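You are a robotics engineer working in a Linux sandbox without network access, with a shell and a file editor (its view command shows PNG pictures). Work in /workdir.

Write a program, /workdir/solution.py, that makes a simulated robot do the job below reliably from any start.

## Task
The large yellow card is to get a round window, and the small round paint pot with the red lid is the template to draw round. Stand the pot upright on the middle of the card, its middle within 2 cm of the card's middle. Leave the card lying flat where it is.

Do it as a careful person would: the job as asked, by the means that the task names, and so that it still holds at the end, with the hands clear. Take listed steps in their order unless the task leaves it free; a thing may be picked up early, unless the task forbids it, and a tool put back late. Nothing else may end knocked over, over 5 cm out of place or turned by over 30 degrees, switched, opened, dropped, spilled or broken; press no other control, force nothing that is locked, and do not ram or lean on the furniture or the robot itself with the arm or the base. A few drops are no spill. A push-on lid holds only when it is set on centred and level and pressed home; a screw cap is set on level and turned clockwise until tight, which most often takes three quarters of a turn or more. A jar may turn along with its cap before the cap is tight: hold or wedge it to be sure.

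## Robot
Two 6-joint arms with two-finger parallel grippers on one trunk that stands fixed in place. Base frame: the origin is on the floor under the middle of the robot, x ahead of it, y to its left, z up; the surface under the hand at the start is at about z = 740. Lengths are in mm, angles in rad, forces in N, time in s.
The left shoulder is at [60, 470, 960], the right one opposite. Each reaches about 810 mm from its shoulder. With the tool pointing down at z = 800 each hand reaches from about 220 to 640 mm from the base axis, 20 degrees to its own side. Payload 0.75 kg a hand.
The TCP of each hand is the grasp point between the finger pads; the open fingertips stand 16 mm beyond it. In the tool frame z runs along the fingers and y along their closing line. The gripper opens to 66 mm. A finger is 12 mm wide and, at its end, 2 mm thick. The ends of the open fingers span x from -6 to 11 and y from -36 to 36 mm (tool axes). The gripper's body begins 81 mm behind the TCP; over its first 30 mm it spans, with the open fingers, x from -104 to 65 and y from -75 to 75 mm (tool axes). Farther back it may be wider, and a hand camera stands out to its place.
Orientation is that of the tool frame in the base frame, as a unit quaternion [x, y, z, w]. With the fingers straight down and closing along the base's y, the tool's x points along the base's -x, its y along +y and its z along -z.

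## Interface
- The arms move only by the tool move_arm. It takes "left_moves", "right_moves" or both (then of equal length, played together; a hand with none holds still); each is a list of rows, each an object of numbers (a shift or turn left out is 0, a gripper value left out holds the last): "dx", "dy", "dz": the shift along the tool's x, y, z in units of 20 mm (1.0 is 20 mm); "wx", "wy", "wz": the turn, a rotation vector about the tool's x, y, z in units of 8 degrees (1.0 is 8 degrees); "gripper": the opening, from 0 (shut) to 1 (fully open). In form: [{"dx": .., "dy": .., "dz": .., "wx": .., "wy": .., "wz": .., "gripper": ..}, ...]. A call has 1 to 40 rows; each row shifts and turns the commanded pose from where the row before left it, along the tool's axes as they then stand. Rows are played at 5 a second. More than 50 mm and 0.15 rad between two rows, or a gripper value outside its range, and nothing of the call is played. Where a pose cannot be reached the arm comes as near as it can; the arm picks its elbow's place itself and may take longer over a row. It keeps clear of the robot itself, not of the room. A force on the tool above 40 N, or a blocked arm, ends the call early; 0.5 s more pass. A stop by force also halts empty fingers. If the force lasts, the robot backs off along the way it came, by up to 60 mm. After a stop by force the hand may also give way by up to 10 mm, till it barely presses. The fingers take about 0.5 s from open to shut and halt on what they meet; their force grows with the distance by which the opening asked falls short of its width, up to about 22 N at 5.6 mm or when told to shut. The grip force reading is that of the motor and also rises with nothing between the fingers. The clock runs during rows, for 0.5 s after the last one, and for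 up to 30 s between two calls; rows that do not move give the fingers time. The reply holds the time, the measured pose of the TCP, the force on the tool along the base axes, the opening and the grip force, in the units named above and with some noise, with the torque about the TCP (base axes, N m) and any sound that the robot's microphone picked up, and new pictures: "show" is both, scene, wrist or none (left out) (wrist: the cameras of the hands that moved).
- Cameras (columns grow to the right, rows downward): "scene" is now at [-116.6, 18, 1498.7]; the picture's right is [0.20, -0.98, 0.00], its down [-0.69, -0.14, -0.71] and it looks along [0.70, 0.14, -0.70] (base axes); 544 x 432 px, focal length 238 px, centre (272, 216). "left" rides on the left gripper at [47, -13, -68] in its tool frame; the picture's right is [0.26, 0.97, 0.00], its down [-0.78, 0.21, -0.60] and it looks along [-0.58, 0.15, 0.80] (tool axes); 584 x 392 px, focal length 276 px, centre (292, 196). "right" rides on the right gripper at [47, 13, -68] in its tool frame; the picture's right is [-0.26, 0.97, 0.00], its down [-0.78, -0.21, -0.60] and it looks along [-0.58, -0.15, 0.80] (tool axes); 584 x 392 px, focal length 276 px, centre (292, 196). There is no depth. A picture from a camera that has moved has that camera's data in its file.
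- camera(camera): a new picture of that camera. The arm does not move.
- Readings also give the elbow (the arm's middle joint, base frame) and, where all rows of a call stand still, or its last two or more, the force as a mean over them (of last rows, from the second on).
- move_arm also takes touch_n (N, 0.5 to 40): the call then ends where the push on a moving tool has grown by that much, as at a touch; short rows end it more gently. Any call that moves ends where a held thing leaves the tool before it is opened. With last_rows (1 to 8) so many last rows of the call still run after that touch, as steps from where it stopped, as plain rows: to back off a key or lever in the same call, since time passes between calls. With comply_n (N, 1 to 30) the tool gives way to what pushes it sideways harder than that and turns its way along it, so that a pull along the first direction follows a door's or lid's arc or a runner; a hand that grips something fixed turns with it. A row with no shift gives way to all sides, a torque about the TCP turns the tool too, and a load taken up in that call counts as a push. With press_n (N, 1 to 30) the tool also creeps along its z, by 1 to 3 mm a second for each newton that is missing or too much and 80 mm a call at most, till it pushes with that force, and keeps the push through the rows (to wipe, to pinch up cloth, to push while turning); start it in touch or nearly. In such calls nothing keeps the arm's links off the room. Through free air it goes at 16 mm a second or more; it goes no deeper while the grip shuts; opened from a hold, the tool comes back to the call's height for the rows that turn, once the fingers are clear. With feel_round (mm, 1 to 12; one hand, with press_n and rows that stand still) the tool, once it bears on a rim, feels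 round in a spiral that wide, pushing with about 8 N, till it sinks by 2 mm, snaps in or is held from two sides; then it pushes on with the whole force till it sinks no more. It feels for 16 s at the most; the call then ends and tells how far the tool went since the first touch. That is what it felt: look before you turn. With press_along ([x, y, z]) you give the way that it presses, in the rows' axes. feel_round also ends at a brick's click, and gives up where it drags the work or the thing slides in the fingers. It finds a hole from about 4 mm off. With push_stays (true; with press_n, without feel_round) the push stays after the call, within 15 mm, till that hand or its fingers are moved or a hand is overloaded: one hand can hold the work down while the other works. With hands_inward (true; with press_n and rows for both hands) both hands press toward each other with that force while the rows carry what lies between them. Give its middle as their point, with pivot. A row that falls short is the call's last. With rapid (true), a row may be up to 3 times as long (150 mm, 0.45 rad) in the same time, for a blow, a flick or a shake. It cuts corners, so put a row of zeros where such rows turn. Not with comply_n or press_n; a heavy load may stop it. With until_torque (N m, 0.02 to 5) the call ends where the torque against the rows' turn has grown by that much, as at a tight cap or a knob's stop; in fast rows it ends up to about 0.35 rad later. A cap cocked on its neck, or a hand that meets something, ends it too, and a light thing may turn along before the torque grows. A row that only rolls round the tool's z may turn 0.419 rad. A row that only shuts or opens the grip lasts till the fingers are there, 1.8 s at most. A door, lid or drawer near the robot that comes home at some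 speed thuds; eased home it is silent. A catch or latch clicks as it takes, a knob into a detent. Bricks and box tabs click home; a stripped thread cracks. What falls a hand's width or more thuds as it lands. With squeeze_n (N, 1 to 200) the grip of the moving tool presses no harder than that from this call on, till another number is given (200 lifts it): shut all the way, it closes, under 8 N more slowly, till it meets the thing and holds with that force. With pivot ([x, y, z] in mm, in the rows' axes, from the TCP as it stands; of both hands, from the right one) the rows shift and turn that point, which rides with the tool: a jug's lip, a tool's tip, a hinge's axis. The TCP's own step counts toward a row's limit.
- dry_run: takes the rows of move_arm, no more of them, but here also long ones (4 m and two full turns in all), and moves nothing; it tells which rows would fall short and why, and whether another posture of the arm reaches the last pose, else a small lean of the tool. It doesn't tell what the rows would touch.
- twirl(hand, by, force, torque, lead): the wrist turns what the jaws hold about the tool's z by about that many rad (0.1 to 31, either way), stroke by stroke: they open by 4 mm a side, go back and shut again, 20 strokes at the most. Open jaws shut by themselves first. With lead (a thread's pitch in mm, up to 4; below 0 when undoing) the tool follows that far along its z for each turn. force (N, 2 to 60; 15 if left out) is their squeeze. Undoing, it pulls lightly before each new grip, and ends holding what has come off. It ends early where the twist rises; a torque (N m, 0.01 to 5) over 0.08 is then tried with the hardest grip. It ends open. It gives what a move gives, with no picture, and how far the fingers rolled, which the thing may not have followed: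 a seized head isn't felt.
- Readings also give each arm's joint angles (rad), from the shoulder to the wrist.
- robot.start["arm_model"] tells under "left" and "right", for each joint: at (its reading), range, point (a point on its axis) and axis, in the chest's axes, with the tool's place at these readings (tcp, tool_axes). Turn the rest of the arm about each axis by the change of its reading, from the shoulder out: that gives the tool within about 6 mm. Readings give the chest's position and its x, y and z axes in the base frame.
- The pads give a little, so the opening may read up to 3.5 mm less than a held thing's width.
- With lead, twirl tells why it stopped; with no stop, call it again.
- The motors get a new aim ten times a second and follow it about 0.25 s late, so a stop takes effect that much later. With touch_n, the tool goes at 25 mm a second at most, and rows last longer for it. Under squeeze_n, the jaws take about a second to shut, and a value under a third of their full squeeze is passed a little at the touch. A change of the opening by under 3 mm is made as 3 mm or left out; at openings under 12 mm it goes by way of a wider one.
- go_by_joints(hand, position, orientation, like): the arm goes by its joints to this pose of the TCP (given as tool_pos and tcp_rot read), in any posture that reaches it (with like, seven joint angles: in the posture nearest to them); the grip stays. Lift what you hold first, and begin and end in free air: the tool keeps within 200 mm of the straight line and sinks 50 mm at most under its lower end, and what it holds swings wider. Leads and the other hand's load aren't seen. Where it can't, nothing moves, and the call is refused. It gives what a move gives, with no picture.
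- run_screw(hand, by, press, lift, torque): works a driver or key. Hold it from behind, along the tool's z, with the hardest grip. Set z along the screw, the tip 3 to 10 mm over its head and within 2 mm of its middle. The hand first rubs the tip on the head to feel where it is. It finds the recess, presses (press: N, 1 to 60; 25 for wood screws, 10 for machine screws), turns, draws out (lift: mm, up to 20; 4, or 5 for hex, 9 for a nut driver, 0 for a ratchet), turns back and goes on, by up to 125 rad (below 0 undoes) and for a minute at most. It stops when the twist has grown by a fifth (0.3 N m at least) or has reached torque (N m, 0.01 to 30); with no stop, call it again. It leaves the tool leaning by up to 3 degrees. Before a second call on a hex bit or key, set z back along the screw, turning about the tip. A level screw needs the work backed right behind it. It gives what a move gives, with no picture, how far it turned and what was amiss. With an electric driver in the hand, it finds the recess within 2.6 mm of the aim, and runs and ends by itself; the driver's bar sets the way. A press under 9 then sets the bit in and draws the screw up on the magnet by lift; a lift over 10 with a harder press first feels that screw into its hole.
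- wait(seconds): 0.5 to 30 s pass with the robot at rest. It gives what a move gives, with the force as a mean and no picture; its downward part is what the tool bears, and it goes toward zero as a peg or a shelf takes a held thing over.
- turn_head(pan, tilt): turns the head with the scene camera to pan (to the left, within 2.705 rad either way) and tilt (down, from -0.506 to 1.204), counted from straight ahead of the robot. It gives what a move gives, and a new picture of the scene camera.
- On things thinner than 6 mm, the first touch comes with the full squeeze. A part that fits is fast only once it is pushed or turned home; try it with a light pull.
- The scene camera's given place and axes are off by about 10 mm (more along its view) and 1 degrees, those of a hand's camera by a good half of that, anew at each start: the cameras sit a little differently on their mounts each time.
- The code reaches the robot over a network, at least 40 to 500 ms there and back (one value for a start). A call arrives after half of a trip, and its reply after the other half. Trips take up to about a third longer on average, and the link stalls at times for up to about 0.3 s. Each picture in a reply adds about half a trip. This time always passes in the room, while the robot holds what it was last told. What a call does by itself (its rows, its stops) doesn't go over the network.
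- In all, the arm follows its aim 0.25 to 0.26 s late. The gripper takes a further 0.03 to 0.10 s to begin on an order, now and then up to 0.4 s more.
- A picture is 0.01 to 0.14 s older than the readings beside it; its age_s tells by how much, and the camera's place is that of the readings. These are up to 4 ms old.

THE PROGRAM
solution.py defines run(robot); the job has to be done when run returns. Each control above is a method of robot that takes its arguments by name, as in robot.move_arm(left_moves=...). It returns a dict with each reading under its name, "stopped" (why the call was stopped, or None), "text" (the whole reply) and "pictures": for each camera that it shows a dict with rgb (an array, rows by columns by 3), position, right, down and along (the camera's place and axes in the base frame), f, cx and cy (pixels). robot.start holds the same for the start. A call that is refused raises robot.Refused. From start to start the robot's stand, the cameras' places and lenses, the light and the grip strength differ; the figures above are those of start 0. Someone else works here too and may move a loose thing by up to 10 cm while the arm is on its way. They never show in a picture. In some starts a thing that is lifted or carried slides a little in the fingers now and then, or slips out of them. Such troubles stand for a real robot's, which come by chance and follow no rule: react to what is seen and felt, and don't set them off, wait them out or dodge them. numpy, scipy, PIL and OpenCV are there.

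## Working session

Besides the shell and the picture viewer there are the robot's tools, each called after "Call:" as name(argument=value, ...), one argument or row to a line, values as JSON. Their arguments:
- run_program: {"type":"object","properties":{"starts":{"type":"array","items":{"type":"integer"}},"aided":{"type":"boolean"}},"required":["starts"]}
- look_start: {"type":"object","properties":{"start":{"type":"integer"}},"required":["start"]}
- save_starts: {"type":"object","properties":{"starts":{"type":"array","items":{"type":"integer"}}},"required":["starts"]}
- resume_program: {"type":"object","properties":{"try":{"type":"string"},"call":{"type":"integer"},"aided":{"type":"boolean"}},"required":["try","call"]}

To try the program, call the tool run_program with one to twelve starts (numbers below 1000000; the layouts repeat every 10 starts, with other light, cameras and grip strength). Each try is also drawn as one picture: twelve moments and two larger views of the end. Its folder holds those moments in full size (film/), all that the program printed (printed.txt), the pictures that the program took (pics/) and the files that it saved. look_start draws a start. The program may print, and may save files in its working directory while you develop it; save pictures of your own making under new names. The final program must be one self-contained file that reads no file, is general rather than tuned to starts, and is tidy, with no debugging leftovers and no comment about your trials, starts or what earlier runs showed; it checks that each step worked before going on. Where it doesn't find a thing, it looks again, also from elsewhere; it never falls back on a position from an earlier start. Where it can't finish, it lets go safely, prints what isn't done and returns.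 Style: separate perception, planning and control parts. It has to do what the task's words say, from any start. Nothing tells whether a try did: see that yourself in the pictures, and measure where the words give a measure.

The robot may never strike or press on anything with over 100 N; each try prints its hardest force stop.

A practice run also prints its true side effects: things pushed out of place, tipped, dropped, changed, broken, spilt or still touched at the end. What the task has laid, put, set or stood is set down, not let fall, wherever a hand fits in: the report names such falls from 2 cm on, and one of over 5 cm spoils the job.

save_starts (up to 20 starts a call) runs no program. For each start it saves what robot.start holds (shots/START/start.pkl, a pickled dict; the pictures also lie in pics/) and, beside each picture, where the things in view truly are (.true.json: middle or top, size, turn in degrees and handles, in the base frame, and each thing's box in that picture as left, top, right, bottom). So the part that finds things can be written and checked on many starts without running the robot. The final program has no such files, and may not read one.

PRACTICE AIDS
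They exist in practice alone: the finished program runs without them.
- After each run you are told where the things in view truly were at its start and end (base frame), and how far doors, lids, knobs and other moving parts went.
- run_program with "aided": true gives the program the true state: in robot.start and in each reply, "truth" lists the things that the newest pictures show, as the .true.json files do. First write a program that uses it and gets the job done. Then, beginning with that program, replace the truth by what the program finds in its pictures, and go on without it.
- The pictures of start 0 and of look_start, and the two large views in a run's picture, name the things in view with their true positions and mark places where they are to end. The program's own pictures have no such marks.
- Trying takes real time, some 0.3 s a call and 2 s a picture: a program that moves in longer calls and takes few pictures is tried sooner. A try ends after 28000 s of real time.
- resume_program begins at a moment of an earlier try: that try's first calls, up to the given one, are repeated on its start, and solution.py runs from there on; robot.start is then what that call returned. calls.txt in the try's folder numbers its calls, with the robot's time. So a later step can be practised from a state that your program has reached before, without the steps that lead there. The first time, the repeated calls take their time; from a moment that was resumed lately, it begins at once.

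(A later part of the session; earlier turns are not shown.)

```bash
        return 2 * LID_RADIUS - 12 < self.width < 2 * LID_RADIUS + 4

    def picture(self):
        picture = self._play([{"dx": 0.0}], show="wrist")["pictures"][self.side]
        if self.width > 65:
            self.open_images.append(picture["rgb"])
        return picture

    def look(self):
        return HandView(Colours(self.picture()["rgb"]), self.pose)


# --------------------------------------------------------------------------------- the job

PARKING = np.array([300.0, 370.0, 1020.0])  # for the left hand; mirrored for the right
WIDE_PARKING = np.array([290.0, 600.0, 1020.0])
OVERLOOKS = (np.array([320.0, 120.0, 1050.0]), np.array([300.0, 220.0, 1050.0]), np.array([300.0, 30.0, 1050.0]))
FINGERS_DOWN = np.diag([-1.0, 1.0, -1.0])
HEAD_TILT = 0.85
WELL_CENTRED = 10.0
ALLOWED_OFFSET = 20.0
ROUNDS = 8


class Job:
    def __init__(self, robot):
        self.robot = robot
        self.arms = [Arm(robot, side) for side in ("left", "right")]
        self.arm = self.arms[0]
        self.lean = self.roll = 0.0
        self.skew = np.eye(3)
        self.lid = None  # in the tool frame, while it is held
        self.standing_z = None  # of the lid, as the arm read it at the grasp

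    def do(self):
        """Look, move the pot and look again, till it is seen to stand on the middle."""
        seen_upright, trouble = False, "the pot was not moved"
        for rounds_left in reversed(range(ROUNDS + 1)):
            try:
                pot, card = self.survey()
                offset = norm((card.centre - pot) * LEVEL)
                centred = offset < (WELL_CENTRED if rounds_left > 1 else ALLOWED_OFFSET - 3)
                if centred and seen_upright:
                    return f"Done: the pot stands upright on the card, {offset:.0f} mm from its middle."
                trouble = f"the pot is {offset:.0f} mm from the middle of the card"
                if rounds_left:
                    seen_upright = False
                    self.choose_arm(pot, card)
                    sighting = self.inspect(pot)
                    if not centred:
                        self.transfer(sighting, self.card_for_arm(card, pot, sighting))
                    seen_upright = True
            except (Setback, self.robot.Refused) as setback:
                trouble = str(setback)
                print(f"Setback: {trouble}.")
                self.let_go()
        return f"Not done: the pot isn't seen standing on the middle of the card; {trouble}."

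    def park(self, arm, place):
        place = place * arm.reach.mirror
        if norm(arm.pose.position - place) > 40:
            arm.go(Pose(place, FINGERS_DOWN))

    def views(self):
        """Pictures of the table: from the head with the hands aside, then from the hands."""
        for place, pans in ((PARKING, (0.0,)), (WIDE_PARKING, (0.0, 0.5, -0.5))):
            for arm in self.arms:
                self.park(arm, place)
            for pan in pans:
                yield self.robot.turn_head(pan=pan, tilt=HEAD_TILT)["pictures"]["scene"]
        for arm in self.arms:
            for place in OVERLOOKS:
                self.park(arm, place)
                yield arm.picture()
            self.park(arm, PARKING)

    def survey(self):
        """The lid's middle and the card, both from one picture so that its errors cancel."""
        for picture in self.views():
            camera, colours = Camera.of(picture), Colours(picture["rgb"])
            pot, card = find_pot(camera, colours), find_card(camera, colours)
            if pot is not None and card is not None:
                return pot, card
        raise Setback("no picture shows both the standing pot and the card")

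    def choose_arm(self, pot, card):
        points = [pot, card.centre + LID_ABOVE_FOOT * UP]
        self.arm = min(self.arms, key=lambda arm: arm.reach.stretch(points, LEANS[-1]))
        for arm in self.arms:
            if arm is not self.arm:
                self.park(arm, PARKING)

    def inspect(self, lid_centre):
        """Look at the pot from a hand's length away; it has to stand upright near that place."""
        arm = self.arm
        arm.go(arm.reach.looking_pose(lid_centre))
        view = arm.look()
        arm.mount = arm.mount or calibrate_mount(arm.given_mount, arm.open_images)
        if arm.mount is None:
            raise Setback("the hand's camera doesn't make out the fingertips")
        sighting = sight_pot(arm.mount, view)
        if sighting is None or norm((sighting.centre - lid_centre) * LEVEL) > 65:
            raise Setback("the hand's camera doesn't see the pot standing where it was")
        return sighting

    def card_for_arm(self, card, pot, sighting):
        """The card in terms of the arm's readings, with the pot as the mark that both cameras see."""
        picture = self.robot.camera(camera="scene")["pictures"]["scene"]
        pot_now = find_pot(Camera.of(picture), Colours(picture["rgb"]))
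        if pot_now is not None and 12 < norm(pot_now - pot) < 120:
            pot = pot_now
        return replace(card, centre=card.centre + sighting.centre - pot)

    def transfer(self, sighting, card):
        reach, target = self.arm.reach, card.centre + LID_ABOVE_FOOT * UP
        self.lean = reach.lean_for([sighting.centre, target])
        self.roll = reach.levelling_roll(sighting.centre, self.lean, sighting.skew)
        self.pick_up(sighting)
        target = self.carry_over(replace(card, centre=card.centre * LEVEL + (self.standing_z - LID_ABOVE_FOOT) * UP))
        self.set_down(target)
        self.inspect(self.release())

    def pose_with_lid_at(self, point, lid_in_tool, heading_point=None):
        axes = self.arm.reach.hand_axes(point if heading_point is None else heading_point, self.lean, self.roll)
        return Pose(point - axes @ self.skew @ lid_in_tool, axes)

    def close_in(self, sighting):
        """Bring the open fingers round the lid, looking and correcting at each stop."""
        arm, first_seen = self.arm, sighting.centre
        for stage in APPROACH:
            wanted = LID_IN_GRIP + stage.standoff * UP
            for tried in range(4):
                self.skew = sighting.skew
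                goal = self.pose_with_lid_at(sighting.centre, wanted, first_seen)
                if not tried:
                    arm.go(goal, step=20)
                arm.trim(goal.position, stage.slack, goal.axes)
                sighting = sight_pot(arm.mount, arm.look())
                if sighting is None or np.any(np.abs(sighting.in_tool - wanted) > stage.safe):
                    raise Setback("the pot isn't before the fingers any more")
                if np.all(np.abs(sighting.in_tool - wanted) < stage.aligned):
                    break
            else:
                raise Setback("the fingers don't line up with the pot")
        return sighting

    def pick_up(self, sighting):
        sighting = self.close_in(sighting)
        self.lid = Lid(sighting.in_tool * [1, 0, 1], (self.arm.pose.axes @ self.skew).T @ UP)
        self.standing_z = sighting.centre[2]
        self.arm.grip(0.0)
        self.check_hold()
        self.arm.rise(CARRY_HEIGHT, step=10)

    def check_hold(self):
        """Make sure that the pot is still held and hangs straight; gives the hand's view."""
        view = self.arm.look()
        if not self.arm.holds_pot():
            raise Setback("the pot isn't in the fingers")
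        self.lid = sight_held_lid(self.arm.mount, view) or self.lid
        if angle_between(view.pose.axes @ self.skew @ self.lid.axis, UP) > 0.3:
            raise Setback("the pot hangs askew in the fingers")
        return view

    def held_lid_centre(self):
        return self.arm.pose.skewed(self.skew).point(self.lid.centre)

    def holding_pose(self, point, clearance):
        """The pose that holds the pot's foot at that clearance over a point of the table."""
        lid_centre = point * LEVEL + (self.standing_z + clearance) * UP
        return self.pose_with_lid_at(self.arm.reach.within_reach(lid_centre, self.lean), self.lid.centre)

    def carry_over(self, card):
        """Carry the pot over the card, measuring the card on the way; gives the card's middle."""
        arm = self.arm
        self.check_hold()
        views = []
        way = (card.centre - self.held_lid_centre()) * LEVEL
        if norm(way) > 150:
            arm.go(self.holding_pose(card.centre - 110 * unit(way), CARRY_HEIGHT), step=20)
            views.append(self.check_hold())
        for _ in range(3):
            arm.go(self.holding_pose(card.centre - 6 * arm.reach.outward(card.centre), CARRY_HEIGHT), step=20)
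            views.append(self.check_hold())
            card, self.skew = measure_card(arm.mount, views, self.lid, card, self.skew) or (card, self.skew)
            if norm((card.centre - self.held_lid_centre()) * LEVEL) < 25:
                break
        return card.centre

    def set_down(self, point):
        goal = self.holding_pose(point, 15)
        self.arm.go(goal, step=10)
        self.arm.trim(goal.position, (3, 3, np.inf))
        self.check_hold()
        if not self.arm.touch_down(self.holding_pose(point, 0).position[2]):
            raise Setback("the pot doesn't meet the card")

    def release(self):
        """Open the fingers and lift them clear of the pot; gives where its lid was left."""
        lid_centre = self.held_lid_centre()
        self.arm.grip(1.0)
        if self.arm.width < 2 * LID_RADIUS + 6:
            self.arm.grip(1.0)
        self.lid = None
        self.arm.rise(55)
        return lid_centre

    def let_go(self):
        """After a setback: stand a held pot down where it is, and get the hand open and clear."""
        arm = self.arm
        for _ in range(3):
            try:
                if self.lid is not None and arm.holds_pot():
                    arm.touch_down(self.holding_pose(self.held_lid_centre(), 0).position[2])
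                    self.release()
                self.lid = None
                clearance = TABLE_Z + 130 - arm.pose.position[2]
                if clearance > 10:
                    arm.rise(clearance)
                arm.grip(1.0)
                return
            except (Setback, self.robot.Refused) as setback:
                print(f"Setback while letting go: {setback}.")


def run(robot):
    print(Job(robot).do())
E
cat > dev/wrap.py <<'E'


import pickle as _pk
np.set_printoptions(precision=1, suppress=True, linewidth=200)
_S = {}
def _truth():
    for n, kw, r in reversed(_S['log']):
        if r.get('pictures'):
            t = r.get('truth') or []
            l = [o for o in t if o['name'] == 'paint pot lid']
            return (l[0]['centre'], l[0]['tilt']) if l else None
class _Spy:
    def __init__(s, robot):
        s._r = robot; s.start = robot.start; s.Refused = robot.Refused; s.log = _S['log'] = [('start', {}, dict(robot.start))]
    def __getattr__(s, n):
        f = getattr(s._r, n)
        def g(**kw):
            rep = f(**kw); s.log.append((n, kw, dict(rep)))
            side = 'right' if 'right_moves' in kw and 'left_moves' not in kw else 'left'
            if side + '_tool_pos' in rep:
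                _P('   #%d %s t=%.1f' % (len(s.log)-1, n, rep['clock']), side[0], rep[side+'_tool_pos'], 'F', rep[side+'_contact_force'], 'w', rep[side+'_width'], rep.get('stopped') or '')
            return rep
        return g
_F = open('trace.txt', 'w')
def _P(*a): print(*a, file=_F, flush=True)
_print = print
def print(*a, **k):
    _print(*a, **k)
    if 'file' not in k: _P(*a)
def _trace(name, fmt):
    f = globals()[name]
    def g(*a, **k):
        r = f(*a, **k); _P(name, 'NONE' if r is None else fmt(r, a), 'truth', _truth()); return r
    globals()[name] = g
_trace('sight_pot', lambda r, a: (f'{r.in_tool} base {r.centre} skew {np.degrees(Rotation.from_matrix(r.skew).as_rotvec())}'))
_trace('sight_held_lid', lambda r, a: f'{r.centre} axis {np.degrees(a[1].pose.axes @ r.axis)[:2]}')
_trace('measure_card', lambda r, a: f'{r[0].centre} {r[0].size} moved {r[0].centre-a[3].centre} card-lid {r[0].centre-a[1][-1].pose.skewed(r[1]).point(a[2].centre)}')
_trace('find_pot', lambda r, a: f'{r}')
_trace('find_card', lambda r, a: f'{r.centre} {r.size}')
_trace('calibrate_mount', lambda r, a: f'{r.position-a[0].position}')
_run = run
def run(robot):
    spy = _Spy(robot)
    try: _run(spy)
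    finally: _pk.dump(spy.log, open('log.pkl', 'wb'))
E
cat > dev/t3.py <<'E'
import sys,pickle,json,time
sys.path.insert(0,'dev')
from main import *
np.set_printoptions(precision=1,suppress=True,linewidth=200)
for i in range(20):
    s=pickle.load(open(f'shots/{i}/start.pkl','rb'));o=[]
    class Rb: start=s
    for c in('scene','left'):
        pic=s['pictures'][c];cam,col=Camera.of(pic),Colours(pic['rgb'])
        p,k=find_pot(cam,col),find_card(cam,col);o+=[c,p if p is None else p[:2],k and k.centre[:2]]
    for side in('left','right'):
        A=Arm(Rb,side);m=calibrate_mount(A.given_mount,A.open_images);o.append(m and m.position-A.given_mount.position)
    print(i,*o)
for run in('005_start0','006_start0'):
  log=pickle.load(open(f'runs/{run}/log.pkl','rb'))
  class Rb: start=log[0][2]
  L=Arm(Rb,'left');L.mount=calibrate_mount(L.given_mount,L.open_images);V={}
  for i,(n,kw,r) in enumerate(log):
    if 'left' in (r.get('pictures') or {}) and i>3:
        L._read(r);V[i]=v=HandView(Colours(r['pictures']['left']['rgb']),L.pose);t=time.time()
        if L.width>60:
            s=sight_pot(L.mount,v);print(i,s and (s.in_tool,s.centre),'%.2f'%(time.time()-t))
            if i==29: sk=s.skew
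            if i==6: 
                lean=np.radians(35);ro=L.reach.levelling_roll(s.centre,lean,s.skew);print('roll',np.degrees(ro),(L.reach.hand_axes(s.centre,lean,ro)@s.skew)[2,1]*57)
        else:
            l=sight_held_lid(L.mount,v);print(i,'held',l and (l.centre,np.degrees(v.pose.axes@l.axis)),'%.2f'%(time.time()-t))
            if i==42: lid=l
for ids in([38,42],[42],[36,38,42]):
  for d in([0,0],[20,0],[-20,20],[0,-40],[50,50]):
    t=time.time();r=measure_card(L.mount,[V[i] for i in ids],lid,Card(np.array([652+d[0],153+d[1],743.]),1.5477,np.array([196.8,147.2])),sk)
    print(ids,d,r and (r[0].centre,r[0].size,r[0].centre-V[42].pose.skewed(r[1]).point(lid.centre)),'%.2f'%(time.time()-t))
print([o['centre'] for o in log[42][2]['truth'] if 'lid' in o['name'] and 'pot' in o['name']])
E
python3 dev/t3.py | sed 's/array//g'
```

```text
0 scene [455.6 -10.8] [674.6 126.5] left None None [-0.5  6.   0.8] [-2.4  2.3 -0.8]
1 scene [365.7  -2.8] [577.  128.3] left [368.7  32.2] None [-1.3 -2.6  2.3] [ 1.7 -0.7 -4.4]
2 scene [362.7 -34.9] [568.   95.4] left [381.7 -47.9] None [-3.4 -3.3  6.2] [-1.3 -4.7  0.9]
3 scene [443.2  12.7] [661.9 151.4] left [410.2   5. ] None [-0.5  1.4 -3.7] [ 1.3  5.  -2. ]
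4 scene [383.6   2.5] [603. 141.] left [362.8  42.8] None [-2.2 -3.9  1.2] [ 2.5 -6.2 -6. ]
5 scene [355.7 -25.6] [562.4 113.8] left [379.2 -38.8] [597. 106.] [-5.   4.6 15.2] [ 2.9  2.8 -1. ]
6 scene [420.6   4.7] [631.3 143. ] left [440.6  28.1] [643.7 181.9] [-9.6 -0.6  1.1] [-5.7 -0.4  3.4]
7 scene [377.   17.1] [591.1 147.6] left None None [-4.3 -5.2 -3.1] [5.1 0.9 1.2]
8 scene [383.1 -39.5] [595.3  97.2] left [386.3 -20.1] None [-2.1 -6.6 -1.4] [ 5.3 -5.6 -8.1]
9 scene [425.7   8.8] [639.5 145.8] left [431.4   7.4] [650.5 140.5] [-1.4  5.4 -2.5] [-4.5  4.  -7.5]
10 scene [425.3  22. ] [641.6 157.3] left [420.8 -28.3] None [-3.8  5.8  1.7] [0.1 5.6 1.6]
11 scene [404.5  14.4] [628.3 149. ] left None None [ 4.1 -4.1 -4. ] [5.4 0.3 7.9]
12 scene [389.1 -35.8] None left [375.2 -43. ] None [-3.1 -9.6  5.8] [-0.1 -1.4  0.7]
13 scene [442.6  16.3] [653.6 155.4] left None None [-9.6  0.3  1.7] [ 0.8 -3.3 -3. ]
14 scene [354.9 -11.3] [561.9 117.3] left [374.6  43.1] None [ 9.3 -0.3 -9.1] [-4.3 -0.4  4.2]
15 scene [354.7 -54.8] [562.   76.3] left [382.9 -16.7] None [ 2.2 -0.9 -3.8] [ 9.7  1.5 -4.2]
16 scene [417.4   7.9] None left [450.5  34. ] [651.6 181.1] [  9.5  -4.4 -11.3] [-0.8  5.8  1. ]
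17 scene [388.9  -1.5] [603.6 134.7] left [380.2 -19.2] None [-0.7 -3.7  3.9] [3.2 0.6 3.7]
18 scene [385.4 -46.9] [599.3  92.4] left [389.4 -23.1] None [ 0.8 -0.5 -8.4] [-1.1 -4.   4.5]
19 scene [446.8  10.5] None left [434.1   7.9] None [ 3.6 -0.6 -1.9] [ 6.9  2.9 -2.8]
6 (([ -5.6, -12.5, 140.2]), ([434.9,   8.7, 778.3])) 0.05
roll -7.372877739838439 0.004526583313741213
10 (([ 9. , 11.9, 44. ]), ([436.4,  19.2, 775.1])) 0.05
15 (([-1.6, -1.8, 42.5]), ([436.6,  18.8, 775.7])) 0.07
19 (([ 2.7,  0.4, 15.8]), ([435.8,  18.3, 776.5])) 0.06
22 None 0.00
6 (([ -4.4, -13.2, 140.9]), ([434.4,   8.9, 777.9])) 0.06
roll -7.119867693624577 0.00399089607897181
10 (([ 5. ,  8.5, 45.6]), ([436.8,  16.9, 776.6])) 0.05
15 (([-8.7, -3. , 42.8]), ([437.6,  16.5, 777.1])) 0.05
20 (([ 3.4, -0.7, 46. ]), ([437.1,  16.2, 776.8])) 0.05
25 (([ 2.9,  1.2, 15.2]), ([436.3,  16.1, 778.1])) 0.08
29 (([ 3.2,  0.5, -7. ]), ([435.5,  16.1, 778.9])) 0.07
31 held (([ 3.8,  0.4, -8. ]), ([ 3.6,  2.6, 57.1])) 0.09
34 held (([ 3.8,  0.4, -7.9]), ([ 4.7,  0.4, 57.1])) 0.08
36 held (([ 3.7,  0.3, -7.7]), ([ 2.8,  3.9, 57.1])) 0.06
38 held (([  3.8,  -0.3, -10.3]), ([ 0.1,  6.6, 56.9])) 0.07
40 held None 0.12
42 held None 0.13
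54 held None 0.11
57 None 0.15
59 (([-4.4, -5.5, 28.1]), ([642.1, 151.2, 782.6])) 0.08
61 (([-39.7,  -3.5, 136.9]), ([663.8, 152.3, 774.5])) 0.04Traceback (most recent call last):
  File "/workdir/dev/t3.py", line 31, in <module>
    t=time.time();r=measure_card(L.mount,[V[i] for i in ids],lid,Card(np.array([652+d[0],153+d[1],743.]),1.5477,np.array([196.8,147.2])),sk)
                    ~~~~~~~~~~~~^^^^^^^^^^^^^^^^^^^^^^^^^^^^^^^^^^^^^^^^^^^^^^^^^^^^^^^^^^^^^^^^^^^^^^^^^^^^^^^^^^^^^^^^^^^^^^^^^^^^^^^^^^^^
  File "/workdir/dev/main.py", line 339, in measure_card
    rims = [card_rim_past_pot(mount, view, lid) for view in views]
            ~~~~~~~~~~~~~~~~~^^^^^^^^^^^^^^^^^^
  File "/workdir/dev/main.py", line 330, in card_rim_past_pot
    cv2.fillConvexPoly(hidden, cv2.convexHull(lid.outline(mount, below=LID_ABOVE_FOOT).astype(np.int32)), 1)
                                              ^^^^^^^^^^^
AttributeError: 'NoneType' object has no attribute 'outline'
```

```bash
cd /workdir; ls . dev runs; wc -l dev/main.py; cat dev/main.py
```

```text
.:
dev
pics
runs
shots
solution.py
start0

dev:
a.py
b.py
c.py
core.py
dump.py
e1.py
e2.py
explib.py
fing.py
kin.py
m_left.png
m_right.png
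m_scene.png
main.py
mont.py
sc.py
t1.py
t2.py
t3.py
trk.py
vis.py
wrap.py
z.png

runs:
002_start0
003_start0
003_start1
003_start2
004_start0
005_start0
006_start0
796 dev/main.py
"""Stand the paint pot with the red lid on the middle of the large yellow card.

The head camera finds both things and judges the result. The hand's own camera guides the
grasp and the placing, since the arm's readings are off by more than the jaws have to spare.
Lengths are in mm and angles in rad, in the base frame unless the tool frame is named.
"""
from dataclasses import dataclass, replace

import cv2
import numpy as np
from scipy import ndimage
from scipy.optimize import least_squares
from scipy.spatial.transform import Rotation

UP = np.array([0.0, 0.0, 1.0])
LEVEL = np.array([1.0, 1.0, 0.0])
TABLE_Z = 740.0
LID_RADIUS = 26.5
LID_HEIGHT = 12.0
LID_ABOVE_FOOT = 36.0


def norm(vector):
    return float(np.linalg.norm(vector))


def unit(vector):
    return vector / max(norm(vector), 1e-9)


def angle_between(a, b):
    return float(np.arccos(np.clip(a @ b, -1, 1)))


def turn(rotation_vector):
    return Rotation.from_rotvec(rotation_vector).as_matrix()


def turn_between(a, b):
    """The smallest rotation that takes the unit vector a to b."""
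    return turn(unit(np.cross(a, b)) * angle_between(a, b))


@dataclass
class Pose:
    position: np.ndarray
    axes: np.ndarray

    def shifted(self, shift):
        return Pose(self.position + shift, self.axes)

    def skewed(self, skew):
        return Pose(self.position, self.axes @ skew)

    def point(self, local):
        return self.position + self.axes @ local

    def inverse(self):
        return Pose(-self.axes.T @ self.position, self.axes.T)


# ------------------------------------------------------------------------------ perception

RING = np.array([[np.cos(a), np.sin(a)] for a in np.linspace(0, 2 * np.pi, 120, endpoint=False)])


@dataclass
class Camera:
    position: np.ndarray
    axes: np.ndarray  # columns: right, down, along
    f: float
    centre: np.ndarray

    @classmethod
    def of(cls, picture):
        axes = np.column_stack([picture[name] for name in ("right", "down", "along")])
        return cls(np.array(picture["position"], float), Rotation.from_matrix(axes).as_matrix(),
                   picture["f"], np.array([picture["cx"], picture["cy"]]) - 0.5)

    def carried_by(self, pose):
        return replace(self, position=pose.point(self.position), axes=pose.axes @ self.axes)

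    def project(self, points):
        local = (points - self.position) @ self.axes
        return self.f * local[..., :2] / np.maximum(local[..., 2:], 1.0) + self.centre

    def rays(self, pixels):
        pixels = np.atleast_2d(pixels)
        return np.column_stack([(pixels - self.centre) / self.f, np.ones(len(pixels))]) @ self.axes.T

    def on_level(self, pixels, z):
        rays = self.rays(pixels)
        return self.position + rays * (z - self.position[2]) / np.minimum(rays[:, 2:], -0.02)


class Colours:
    """Scores for each pixel of a picture, above zero where it has the colour, and its dark parts."""

    def __init__(self, rgb):
        image = cv2.GaussianBlur(np.asarray(rgb, np.float32), (0, 0), 0.6)
        r, g, b = np.moveaxis(image, 2, 0)
        value = image.max(axis=2)
        chroma = r - np.minimum(g, b)
        red_hue = np.minimum(0.24 * chroma - (g - b), 0.27 * chroma + (g - b))
        self.red = r - np.maximum(g, b) - 0.45 * (r + 15)
        self.glossy_red = np.maximum(self.red, np.minimum(red_hue, 0.5 * (chroma - 0.22 * r - 14)))
        self.yellow = np.minimum(g / (r + 5) - 0.87, (g - b) / (g + 20) - 0.17)
        self.dark = (value < 0.55 * np.percentile(value, 80)) & (self.red < 0)


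@dataclass
class HandView:
    """A hand camera's picture with the tool's pose as it was read."""
    colours: Colours
    pose: Pose


@dataclass
class Lid:
    centre: np.ndarray
    axis: np.ndarray

    def outline(self, camera, radius=LID_RADIUS, below=LID_HEIGHT / 2):
        """Its two rims in a picture; their convex hull is its silhouette."""
        rims = np.vstack([np.column_stack([radius * RING, np.full(len(RING), z)])
                          for z in (-below, LID_HEIGHT / 2)])
        return camera.project(self.centre + rims @ turn_between(UP, self.axis).T)


@dataclass
class Card:
    centre: np.ndarray
    yaw: float
    size: np.ndarray

    def beyond_sides(self, points):
        """Signed distance of each point from each of the four sides."""
        local = ((points - self.centre) @ turn(self.yaw * UP))[:, :2]
        return np.hstack([local - self.size / 2, -local - self.size / 2])


@dataclass
class Sighting:
    """The standing pot as a hand camera sees it."""
    centre: np.ndarray  # of the lid, in terms of the arm's readings
    in_tool: np.ndarray
    skew: np.ndarray  # from the tool's axes as read to its true ones


def grow(mask, pixels):
    return ndimage.binary_dilation(mask, iterations=pixels)


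def mask_at(mask, pixels):
    return mask[np.rint(pixels[:, 1]).astype(int), np.rint(pixels[:, 0]).astype(int)]


def thinned(points, count):
    return points[::len(points) // count + 1]


def patches(mask, least_area):
    """The largest connected patches of a mask, with their holes filled."""
    _, labels, stats, _ = cv2.connectedComponentsWithStats(mask.astype(np.uint8), connectivity=4)
    areas = stats[1:, cv2.CC_STAT_AREA]
    return [ndimage.binary_fill_holes(labels == i + 1) for i in np.argsort(-areas)[:12] if areas[i] >= least_area]


def rim_points(score, patch):
    """Sub-pixel points (column, row) where the score falls through zero at a patch's rim."""
    found = []
    for step in ((0, 1), (0, -1), (1, 0), (-1, 0)):
        rim = patch & ~np.roll(patch, np.negative(step), axis=(0, 1))
        rim[[0, -1]] = rim[:, [0, -1]] = False
        rows, cols = np.nonzero(rim)
        inner, outer = score[rows, cols], score[rows + step[0], cols + step[1]]
        keep = (inner > 0) & (outer <= 0)
        share = inner[keep] / (inner[keep] - outer[keep])
        found.append(np.column_stack([cols[keep] + step[1] * share, rows[keep] + step[0] * share]))
    return np.vstack(found)


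def beyond_hull(pixels, outline):
    """Signed distance of pixels from the convex hull of an outline."""
    return (pixels @ RING.T - (outline @ RING.T).max(axis=0)).max(axis=1)


def robust_fit(misses, start, scale, spread, prior=0.0):
    """Least squares that first pulls in from afar and then lets go of outliers.

    With a prior, each unknown is also drawn to its start, by that weight per unit of its scale.
    """
    def residuals(x, width):
        miss = misses(x)
        return np.append(np.sign(miss) * np.sqrt(np.log1p((miss / width) ** 2)) * width / spread,
                         prior * (x - start) / scale)

    x = start = np.array(start, float)
    for width in (12 * spread, 3 * spread, spread):
        x = least_squares(residuals, x, x_scale=scale, args=(width,), max_nfev=25).x
    return x


def on_work_area(point):
    return 150 < point[0] < 950 and abs(point[1]) < 750


def find_pot(camera, colours):
    """From afar: the middle of a round red lid of the right size over the table, or None."""
    level = TABLE_Z + LID_ABOVE_FOOT
    best, least_misfit = None, 1.0
    for patch in patches(colours.red > 0, 20):
        rim = thinned(rim_points(colours.red, patch), 150)
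        guess = camera.on_level(np.argwhere(patch).mean(axis=0)[::-1], level)[0]
        if len(rim) < 12 or not on_work_area(guess):
            continue
        pixel_size = norm(guess - camera.position) / camera.f

        def misses(x):
            return pixel_size * beyond_hull(rim, Lid(np.append(x[:2], level), UP).outline(camera, x[2]))

        x = robust_fit(misses, [*guess[:2], LID_RADIUS], 1.0, 2.5)
        misfit = max(abs(x[2] / LID_RADIUS - 1) / 0.25, np.mean(np.abs(misses(x))) / 2.0)
        if misfit < least_misfit:
            best, least_misfit = np.append(x[:2], level), misfit
    return best


def find_card(camera, colours):
    """From afar: the largest yellow rectangle on the table that shows all its sides, or None."""
    hidden = grow(colours.dark | (colours.red > 0), 2)
    for patch in patches((colours.yellow > 0) & ~colours.dark, 200):
        rim = rim_points(colours.yellow, patch)
        rim = camera.on_level(rim[~mask_at(hidden, rim)], TABLE_Z)
        if len(rim) < 40:
            continue
        centre, size, degrees = cv2.minAreaRect(rim[:, :2].astype(np.float32))
        if not on_work_area(centre) or min(size) < 100 or max(size) > 400:
            continue

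        def card_of(x):
            return Card(np.append(x[:2], TABLE_Z), x[2], x[3:])

        card = card_of(robust_fit(lambda x: card_of(x).beyond_sides(rim).max(axis=1),
                                  [*centre, np.radians(degrees), *size], [1, 1, 0.01, 1, 1], 3.0))
        on_side = np.abs(card.beyond_sides(rim)) < 7
        if on_side.any(axis=1).mean() > 0.75 and on_side.mean(axis=0).min() > 0.06:
            return card
    return None


def fingertip_edges():
    """Points (tool frame) on the edges that outline the open fingertips for a hand camera."""
    one = np.vstack([np.linspace([10.7, 41.0, 0], [7.5, 33.7, 16], 10, endpoint=False),
                     np.linspace([7.5, 33.0, 16], [-2.7, 33.0, 16], 12)[1:-1],
                     np.linspace([-5.6, 33.0, 0], [-2.7, 33.0, 16], 10, endpoint=False)])
    return np.vstack([one, one * [1, -1, 1]])


def calibrate_mount(camera, images):
    """A hand camera (tool frame) shifted to where it sees the open fingertips as its pictures do.

    Only the fingers stay dark in all the pictures. Gives None if they aren't made out.
    """
    dark = Colours(np.max(images, axis=0)).dark
    distance = ndimage.distance_transform_edt(~dark) - ndimage.distance_transform_edt(dark)
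    distance = ndimage.gaussian_filter(distance - 0.5 * np.sign(distance), 0.8)
    edges = fingertip_edges()

    def misses(shift):
        pixels = camera.project(edges - shift)
        return ndimage.map_coordinates(distance, [pixels[..., 1], pixels[..., 0]], order=1, mode="nearest")

    shifts = np.stack(np.meshgrid(*[np.arange(-22.0, 23.0, 2.0)] * 3), axis=-1).reshape(-1, 1, 3)
    rough = shifts[np.minimum(np.abs(misses(shifts)), 8).mean(axis=1).argmin(), 0]
    shift = robust_fit(misses, rough, 1.0, 0.7)
    return replace(camera, position=camera.position + shift) if np.median(np.abs(misses(shift))) < 1.5 else None


def measure_lids(mount, view):
    """From close by: the pose (tool frame) of each red patch that has the lid's silhouette."""
    red = view.colours.glossy_red
    up = view.pose.axes.T @ UP
    near_finger = grow(view.colours.dark, 3)

    def lid_of(x):
        return Lid(x[:3], turn(x[3:]) @ up)

    for patch in patches(ndimage.binary_opening(red > 0, iterations=3), 900)[:3]:
        rim = thinned(rim_points(red, patch | grow(patch, 2) & (red > 0)), 200)
        if len(rim) < 80:
            continue
        maybe_hidden = mask_at(near_finger, rim)
        middle, radius = cv2.minEnclosingCircle(rim.astype(np.float32))
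        guess = mount.position + mount.rays(middle)[0] * LID_RADIUS * mount.f / radius

        def misses(x):
            beyond = beyond_hull(rim, lid_of(x).outline(mount))
            return np.where(beyond > 0, beyond, np.where(maybe_hidden, 0, -2 * np.tanh(-beyond / 2)))

        lid = lid_of(robust_fit(misses, [*guess, 0, 0, 0], np.array([200, 200, 200, 0.1, 0.1, 0.1]), 0.7, 1.0))
        outline = lid.outline(mount)
        beyond = beyond_hull(rim, outline)
        around = rim[np.abs(beyond) < 2] - outline.mean(axis=0)
        sectors, _ = np.histogram(np.arctan2(around[:, 1], around[:, 0]), 16, (-np.pi, np.pi))
        if np.mean(sectors > 1) > 0.55 and np.mean(beyond > 3) < 0.2:
            yield lid


def sight_pot(mount, view):
    """The pot standing upright on the table before a hand, or None. Its axis shows the tool's true tilt."""
    axes = view.pose.axes
    for lid in measure_lids(mount, view):
        skew = turn_between(lid.axis, axes.T @ UP)
        centre = view.pose.skewed(skew).point(lid.centre)
        if angle_between(axes @ lid.axis, UP) < 0.25 and abs(centre[2] - TABLE_Z - LID_ABOVE_FOOT) < 28:
            return Sighting(centre, lid.centre, skew)
    return None


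def sight_held_lid(mount, view):
    """The lid between the fingers (tool frame), or None."""
    return next((lid for lid in measure_lids(mount, view) if norm(lid.centre) < 30), None)


def card_rim_past_pot(mount, view, lid):
    """Pixels on the card's rim in a hand's view, where neither fingers nor the held pot hide it."""
    colours = view.colours
    hidden = colours.dark.astype(np.uint8)
    cv2.fillConvexPoly(hidden, cv2.convexHull(lid.outline(mount, below=LID_ABOVE_FOOT).astype(np.int32)), 1)
    broad = ndimage.binary_opening((colours.yellow > 0) & (hidden == 0), iterations=8)
    rim = rim_points(colours.yellow, ndimage.binary_fill_holes(grow(broad, 5) & (colours.yellow > 0)))
    rim = rim[~mask_at(grow(hidden, 6), rim)]
    return thinned(rim[mount.carried_by(view.pose).rays(rim)[:, 2] < -0.2], 80)


def measure_card(mount, views, lid, guess, skew):
    """Fit the card and the tool's skew to a hand's views; gives (card, skew), or None if they don't agree."""
    rims = [card_rim_past_pot(mount, view, lid) for view in views]
    if len(rims[-1]) < 25:
        return None

    def unpack(x):
        return (Card(guess.centre + x[:3], guess.yaw + x[3], guess.size + x[4:6]),
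                turn(views[-1].pose.axes.T @ x[6:]) @ skew)

    def distances(x):
        card, tool_skew = unpack(x)
        cameras = [mount.carried_by(view.pose.skewed(tool_skew)) for view in views]
        return card.beyond_sides(np.vstack([c.on_level(rim, card.centre[2]) for c, rim in zip(cameras, rims)]))

    doubt = np.array([40, 40, 4, 0.025, 5, 5, 0.025, 0.025, 0.07])
    x = robust_fit(lambda x: distances(x).max(axis=1), np.zeros(9), doubt, 2.5, prior=3.0)
    on_side = np.abs(distances(x)) < 5
    seen = on_side.sum(axis=0) >= 5
    plausible = np.all(np.abs(x) < 3.5 * doubt) and on_side.any(axis=1).mean() > 0.75
    return unpack(x) if plausible and seen[::2].any() and seen[1::2].any() else None


# -------------------------------------------------------------------------------- planning

LID_IN_GRIP = np.array([1.5, 0.0, -4.0])  # tool frame
LID_WHEN_LOOKING = np.array([-25.0, 0.0, 150.0])  # tool frame
LOOKING_LEAN = np.radians(22)
LEANS = np.radians(np.arange(25, 47))
EASY_STRETCH = 0.925  # share of the arm's length; beyond it friction comes to read as a collision
FULL_STRETCH = 0.975
EASY_BEND = 0.45
MOST_SWING = 0.6
CARRY_HEIGHT = 28.0


@dataclass
class Stage:
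    """A stop on the way in to the pot; the last three are in tool axes."""
    standoff: float
    slack: tuple  # errors in the readings that are left alone
< truncated lines 421-507 >
...ation) / 0.13)), 1, 36))
        poses = []
        for time in np.arange(1, count + 1) / count:
            share = time ** 2 * (3 - 2 * time)
            radius, azimuth, z = first + share * (last - first)
            poses.append(Pose(self.shoulder + [radius * np.cos(azimuth), radius * np.sin(azimuth), z],
                              start.axes @ turn(share * rotation)))
        return poses


def rows_through(poses):
    """The rows of move_arm that lead from the first pose through the others."""
    rows = []
    for before, after in zip(poses, poses[1:]):
        shift = before.axes.T @ (after.position - before.position) / 20
        twist = Rotation.from_matrix(before.axes.T @ after.axes).as_rotvec(degrees=True) / 8
        rows.append(dict(zip(("dx", "dy", "dz", "wx", "wy", "wz"), map(float, [*shift, *twist]))))
    return rows


# --------------------------------------------------------------------------------- control

class Setback(Exception):
    """A step didn't work out."""


class Arm:
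    """One soft arm: the pose that it was told (aim), the pose that it reads, and its camera."""

    def __init__(self, robot, side):
        self.robot, self.side = robot, side
        self.reach = Reach(robot.start, side)
        self._read(robot.start)
        self.aim = self.pose
        self.droop = 0.03  # how far the shoulder hangs back while it lifts; learnt on the way
        picture = robot.start["pictures"][side]
        self.given_mount = Camera.of(picture).carried_by(self.pose.inverse())
        self.open_images = [picture["rgb"]]
        self.mount = None

    def _read(self, reply):
        self.pose = Pose(np.array(reply[self.side + "_tool_pos"], float),
                         Rotation.from_quat(reply[self.side + "_tcp_rot"]).as_matrix())
        self.width = reply[self.side + "_width"]

    def _play(self, rows, **options):
        reply = self.robot.move_arm(**{self.side + "_moves": rows}, **options)
        self._read(reply)
        self.cut_short = reply["stopped"] or ("out of reach" if "out of reach" in reply["text"] else None)
        if self.cut_short:
            self.aim = self.pose
        return reply

    def _follow(self, waypoints, step):
        poses = [self.aim]
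        for waypoint, pace in zip(waypoints, [40] * (len(waypoints) - 1) + [step]):
            poses += self.reach.path(poses[-1], waypoint, pace)
        self.aim = poses[-1]
        self._play(rows_through(poses))
        if self.cut_short:
            raise Setback(f"the {self.side} arm's move was cut short ({self.cut_short})")

    def go(self, goal, step=40):
        """Move to a pose, making up for the friction that holds the joints back."""
        reach = self.reach
        lifts = reach.shoulder_pitch(goal) > reach.shoulder_pitch(self.pose) + 0.005
        lead = np.clip((self.aim.position - self.pose.position) @ reach.sideways(self.pose.position), -5, 5)
        self._follow([reach.raised(pose.shifted(lead * reach.sideways(pose.position)), self.droop * lifts)
                      for pose in (self.pose, goal)], step)
        if lifts:
            self.droop = np.clip(reach.shoulder_pitch(self.aim) - reach.shoulder_pitch(self.pose), 0.01, 0.07)

    def nudge(self, shift):
        self._follow([self.aim.shifted(shift)], 20)

    def trim(self, position, slack, axes=np.eye(3)):
        """Nudge the aim till the reading is within the slack of the position along each of the axes."""
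        for _ in range(4):
            miss = axes.T @ (position - self.pose.position)
            miss[np.abs(miss) < slack] = 0
            if not miss.any() or norm(self.aim.position + axes @ miss - self.pose.position) > 50:
                return
            self.nudge(axes @ miss)

    def rise(self, height, step=15):
        goal = self.pose.shifted(height * UP)
        self.go(goal, step)
        if self.pose.position[2] < goal.position[2] - 6:
            self.trim(goal.position, (np.inf, np.inf, 6))

    def touch_down(self, expected_z):
        """Sink in small steps till the hand stops following, then take the push off."""
        heights = [self.pose.position[2]]
        while self.aim.position[2] > expected_z - 35:
            self.nudge(-3.5 * UP)
            heights.append(self.pose.position[2])
            pushing = heights[-1] - self.aim.position[2] > 4
            if len(heights) > 2 and pushing and heights[-3] - heights[-1] < 1.8:
                self._follow([self.pose], 20)
                return True
        return False

    def grip(self, opening):
        self._play([{"gripper": opening}] * 2)

    def holds_pot(self):
        return 2 * LID_RADIUS - 12 < self.width < 2 * LID_RADIUS + 4

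    def picture(self):
        picture = self._play([{"dx": 0.0}], show="wrist")["pictures"][self.side]
        if self.width > 65:
            self.open_images.append(picture["rgb"])
        return picture

    def look(self):
        return HandView(Colours(self.picture()["rgb"]), self.pose)


# --------------------------------------------------------------------------------- the job

PARKING = np.array([300.0, 370.0, 1020.0])  # for the left hand; mirrored for the right
WIDE_PARKING = np.array([290.0, 600.0, 1020.0])
OVERLOOKS = (np.array([320.0, 120.0, 1050.0]), np.array([300.0, 220.0, 1050.0]), np.array([300.0, 30.0, 1050.0]))
FINGERS_DOWN = np.diag([-1.0, 1.0, -1.0])
HEAD_TILT = 0.85
WELL_CENTRED = 10.0
ALLOWED_OFFSET = 20.0
ROUNDS = 8


class Job:
    def __init__(self, robot):
        self.robot = robot
        self.arms = [Arm(robot, side) for side in ("left", "right")]
        self.lean = self.roll = 0.0
        self.skew = np.eye(3)
        self.lid = None  # in the tool frame, while it is held
        self.standing_z = None  # of the lid, as the arm read it at the grasp

    def do(self):
        """Look, move the pot and look again, till it is seen to stand on the middle."""
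        seen_upright, trouble = False, "the pot was not moved"
        for rounds_left in reversed(range(ROUNDS + 1)):
            try:
                pot, card = self.survey()
                offset = norm((card.centre - pot) * LEVEL)
                centred = offset < (WELL_CENTRED if rounds_left > 1 else ALLOWED_OFFSET - 3)
                if centred and seen_upright:
                    return f"Done: the pot stands upright on the card, {offset:.0f} mm from its middle."
                trouble = f"the pot is {offset:.0f} mm from the middle of the card"
                if rounds_left:
                    seen_upright = False
                    self.choose_arm(pot, card)
                    sighting = self.inspect(pot)
                    if not centred:
                        self.transfer(sighting, self.card_for_arm(card, pot, sighting))
                    seen_upright = True
            except (Setback, self.robot.Refused) as setback:
                trouble = str(setback)
                print(f"Setback: {trouble}.")
                self.let_go()
        return f"Not done: the pot isn't seen standing on the middle of the card; {trouble}."

    def park(self, arm, place):
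        place = place * arm.reach.mirror
        if norm(arm.pose.position - place) > 40:
            arm.go(Pose(place, FINGERS_DOWN))

    def views(self):
        """Pictures of the table: from the head with the hands aside, then from the hands."""
        for place, pans in ((PARKING, (0.0,)), (WIDE_PARKING, (0.0, 0.5, -0.5))):
            for arm in self.arms:
                self.park(arm, place)
            for pan in pans:
                yield self.robot.turn_head(pan=pan, tilt=HEAD_TILT)["pictures"]["scene"]
        for arm in self.arms:
            for place in OVERLOOKS:
                self.park(arm, place)
                yield arm.picture()
            self.park(arm, PARKING)

    def survey(self):
        """The lid's middle and the card, both from one picture so that its errors cancel."""
        for picture in self.views():
            camera, colours = Camera.of(picture), Colours(picture["rgb"])
            pot, card = find_pot(camera, colours), find_card(camera, colours)
            if pot is not None and card is not None:
                return pot, card
        raise Setback("no picture shows both the standing pot and the card")

    def choose_arm(self, pot, card):
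        points = [pot, card.centre + LID_ABOVE_FOOT * UP]
        self.arm = min(self.arms, key=lambda arm: arm.reach.stretch(points, LEANS[-1]))
        for arm in self.arms:
            if arm is not self.arm:
                self.park(arm, PARKING)

    def inspect(self, lid_centre):
        """Look at the pot from a hand's length away; it has to stand upright near that place."""
        arm = self.arm
        arm.go(arm.reach.looking_pose(lid_centre))
        view = arm.look()
        arm.mount = arm.mount or calibrate_mount(arm.given_mount, arm.open_images)
        if arm.mount is None:
            raise Setback("the hand's camera doesn't make out the fingertips")
        sighting = sight_pot(arm.mount, view)
        if sighting is None or norm((sighting.centre - lid_centre) * LEVEL) > 65:
            raise Setback("the hand's camera doesn't see the pot standing where it was")
        return sighting

    def card_for_arm(self, card, pot, sighting):
        """The card in terms of the arm's readings, with the pot as the mark that both cameras see."""
        picture = self.robot.camera(camera="scene")["pictures"]["scene"]
        pot_now = find_pot(Camera.of(picture), Colours(picture["rgb"]))
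        if pot_now is not None and 12 < norm(pot_now - pot) < 120:
            pot = pot_now
        return replace(card, centre=card.centre + sighting.centre - pot)

    def transfer(self, sighting, card):
        reach, target = self.arm.reach, card.centre + LID_ABOVE_FOOT * UP
        self.lean = reach.lean_for([sighting.centre, target])
        self.roll = reach.levelling_roll(sighting.centre, self.lean, sighting.skew)
        self.pick_up(sighting)
        target = self.carry_over(replace(card, centre=card.centre * LEVEL + (self.standing_z - LID_ABOVE_FOOT) * UP))
        self.set_down(target)
        self.inspect(self.release())

    def pose_with_lid_at(self, point, lid_in_tool, heading_point=None):
        axes = self.arm.reach.hand_axes(point if heading_point is None else heading_point, self.lean, self.roll)
        return Pose(point - axes @ self.skew @ lid_in_tool, axes)

    def close_in(self, sighting):
        """Bring the open fingers round the lid, looking and correcting at each stop."""
        arm, first_seen = self.arm, sighting.centre
        for stage in APPROACH:
            wanted = LID_IN_GRIP + stage.standoff * UP
            for tried in range(4):
                self.skew = sighting.skew
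                goal = self.pose_with_lid_at(sighting.centre, wanted, first_seen)
                if not tried:
                    arm.go(goal, step=20)
                arm.trim(goal.position, stage.slack, goal.axes)
                sighting = sight_pot(arm.mount, arm.look())
                if sighting is None or np.any(np.abs(sighting.in_tool - wanted) > stage.safe):
                    raise Setback("the pot isn't before the fingers any more")
                if np.all(np.abs(sighting.in_tool - wanted) < stage.aligned):
                    break
            else:
                raise Setback("the fingers don't line up with the pot")
        return sighting

    def pick_up(self, sighting):
        sighting = self.close_in(sighting)
        self.lid = Lid(sighting.in_tool * [1, 0, 1], (self.arm.pose.axes @ self.skew).T @ UP)
        self.standing_z = sighting.centre[2]
        self.arm.grip(0.0)
        self.check_hold()
        self.arm.rise(CARRY_HEIGHT, step=10)

    def check_hold(self):
        """Make sure that the pot is still held and hangs straight; gives the hand's view."""
        view = self.arm.look()
        if not self.arm.holds_pot():
            raise Setback("the pot isn't in the fingers")
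        self.lid = sight_held_lid(self.arm.mount, view) or self.lid
        if angle_between(view.pose.axes @ self.skew @ self.lid.axis, UP) > 0.3:
            raise Setback("the pot hangs askew in the fingers")
        return view

    def held_lid_centre(self):
        return self.arm.pose.skewed(self.skew).point(self.lid.centre)

    def holding_pose(self, point, clearance):
        """The pose that holds the pot's foot at that clearance over a point of the table."""
        lid_centre = point * LEVEL + (self.standing_z + clearance) * UP
        return self.pose_with_lid_at(self.arm.reach.within_reach(lid_centre, self.lean), self.lid.centre)

    def carry_over(self, card):
        """Carry the pot over the card, measuring the card on the way; gives the card's middle."""
        arm = self.arm
        self.check_hold()
        views = []
        way = (card.centre - self.held_lid_centre()) * LEVEL
        if norm(way) > 150:
            arm.go(self.holding_pose(card.centre - 110 * unit(way), CARRY_HEIGHT), step=20)
            views.append(self.check_hold())
        for _ in range(3):
            arm.go(self.holding_pose(card.centre - 6 * arm.reach.outward(card.centre), CARRY_HEIGHT), step=20)
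            views.append(self.check_hold())
            card, self.skew = measure_card(arm.mount, views, self.lid, card, self.skew) or (card, self.skew)
            if norm((card.centre - self.held_lid_centre()) * LEVEL) < 25:
                break
        return card.centre

    def set_down(self, point):
        goal = self.holding_pose(point, 15)
        self.arm.go(goal, step=10)
        self.arm.trim(goal.position, (3, 3, np.inf))
        self.check_hold()
        if not self.arm.touch_down(self.holding_pose(point, 0).position[2]):
            raise Setback("the pot doesn't meet the card")

    def release(self):
        """Open the fingers and lift them clear of the pot; gives where its lid was left."""
        lid_centre = self.held_lid_centre()
        self.arm.grip(1.0)
        if self.arm.width < 2 * LID_RADIUS + 6:
            self.arm.grip(1.0)
        self.lid = None
        self.arm.rise(55)
        return lid_centre

    def let_go(self):
        """After a setback: stand a held pot down where it is, and get the hand open and clear."""
        arm = self.arm
        for _ in range(3):
            try:
                if self.lid is not None and arm.holds_pot():
                    arm.touch_down(self.holding_pose(self.held_lid_centre(), 0).position[2])
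                    self.release()
                self.lid = None
                clearance = TABLE_Z + 130 - arm.pose.position[2]
                if clearance > 10:
                    arm.rise(clearance)
                arm.grip(1.0)
                return
            except (Setback, self.robot.Refused) as setback:
                print(f"Setback while letting go: {setback}.")


def run(robot):
    print(Job(robot).do())
```

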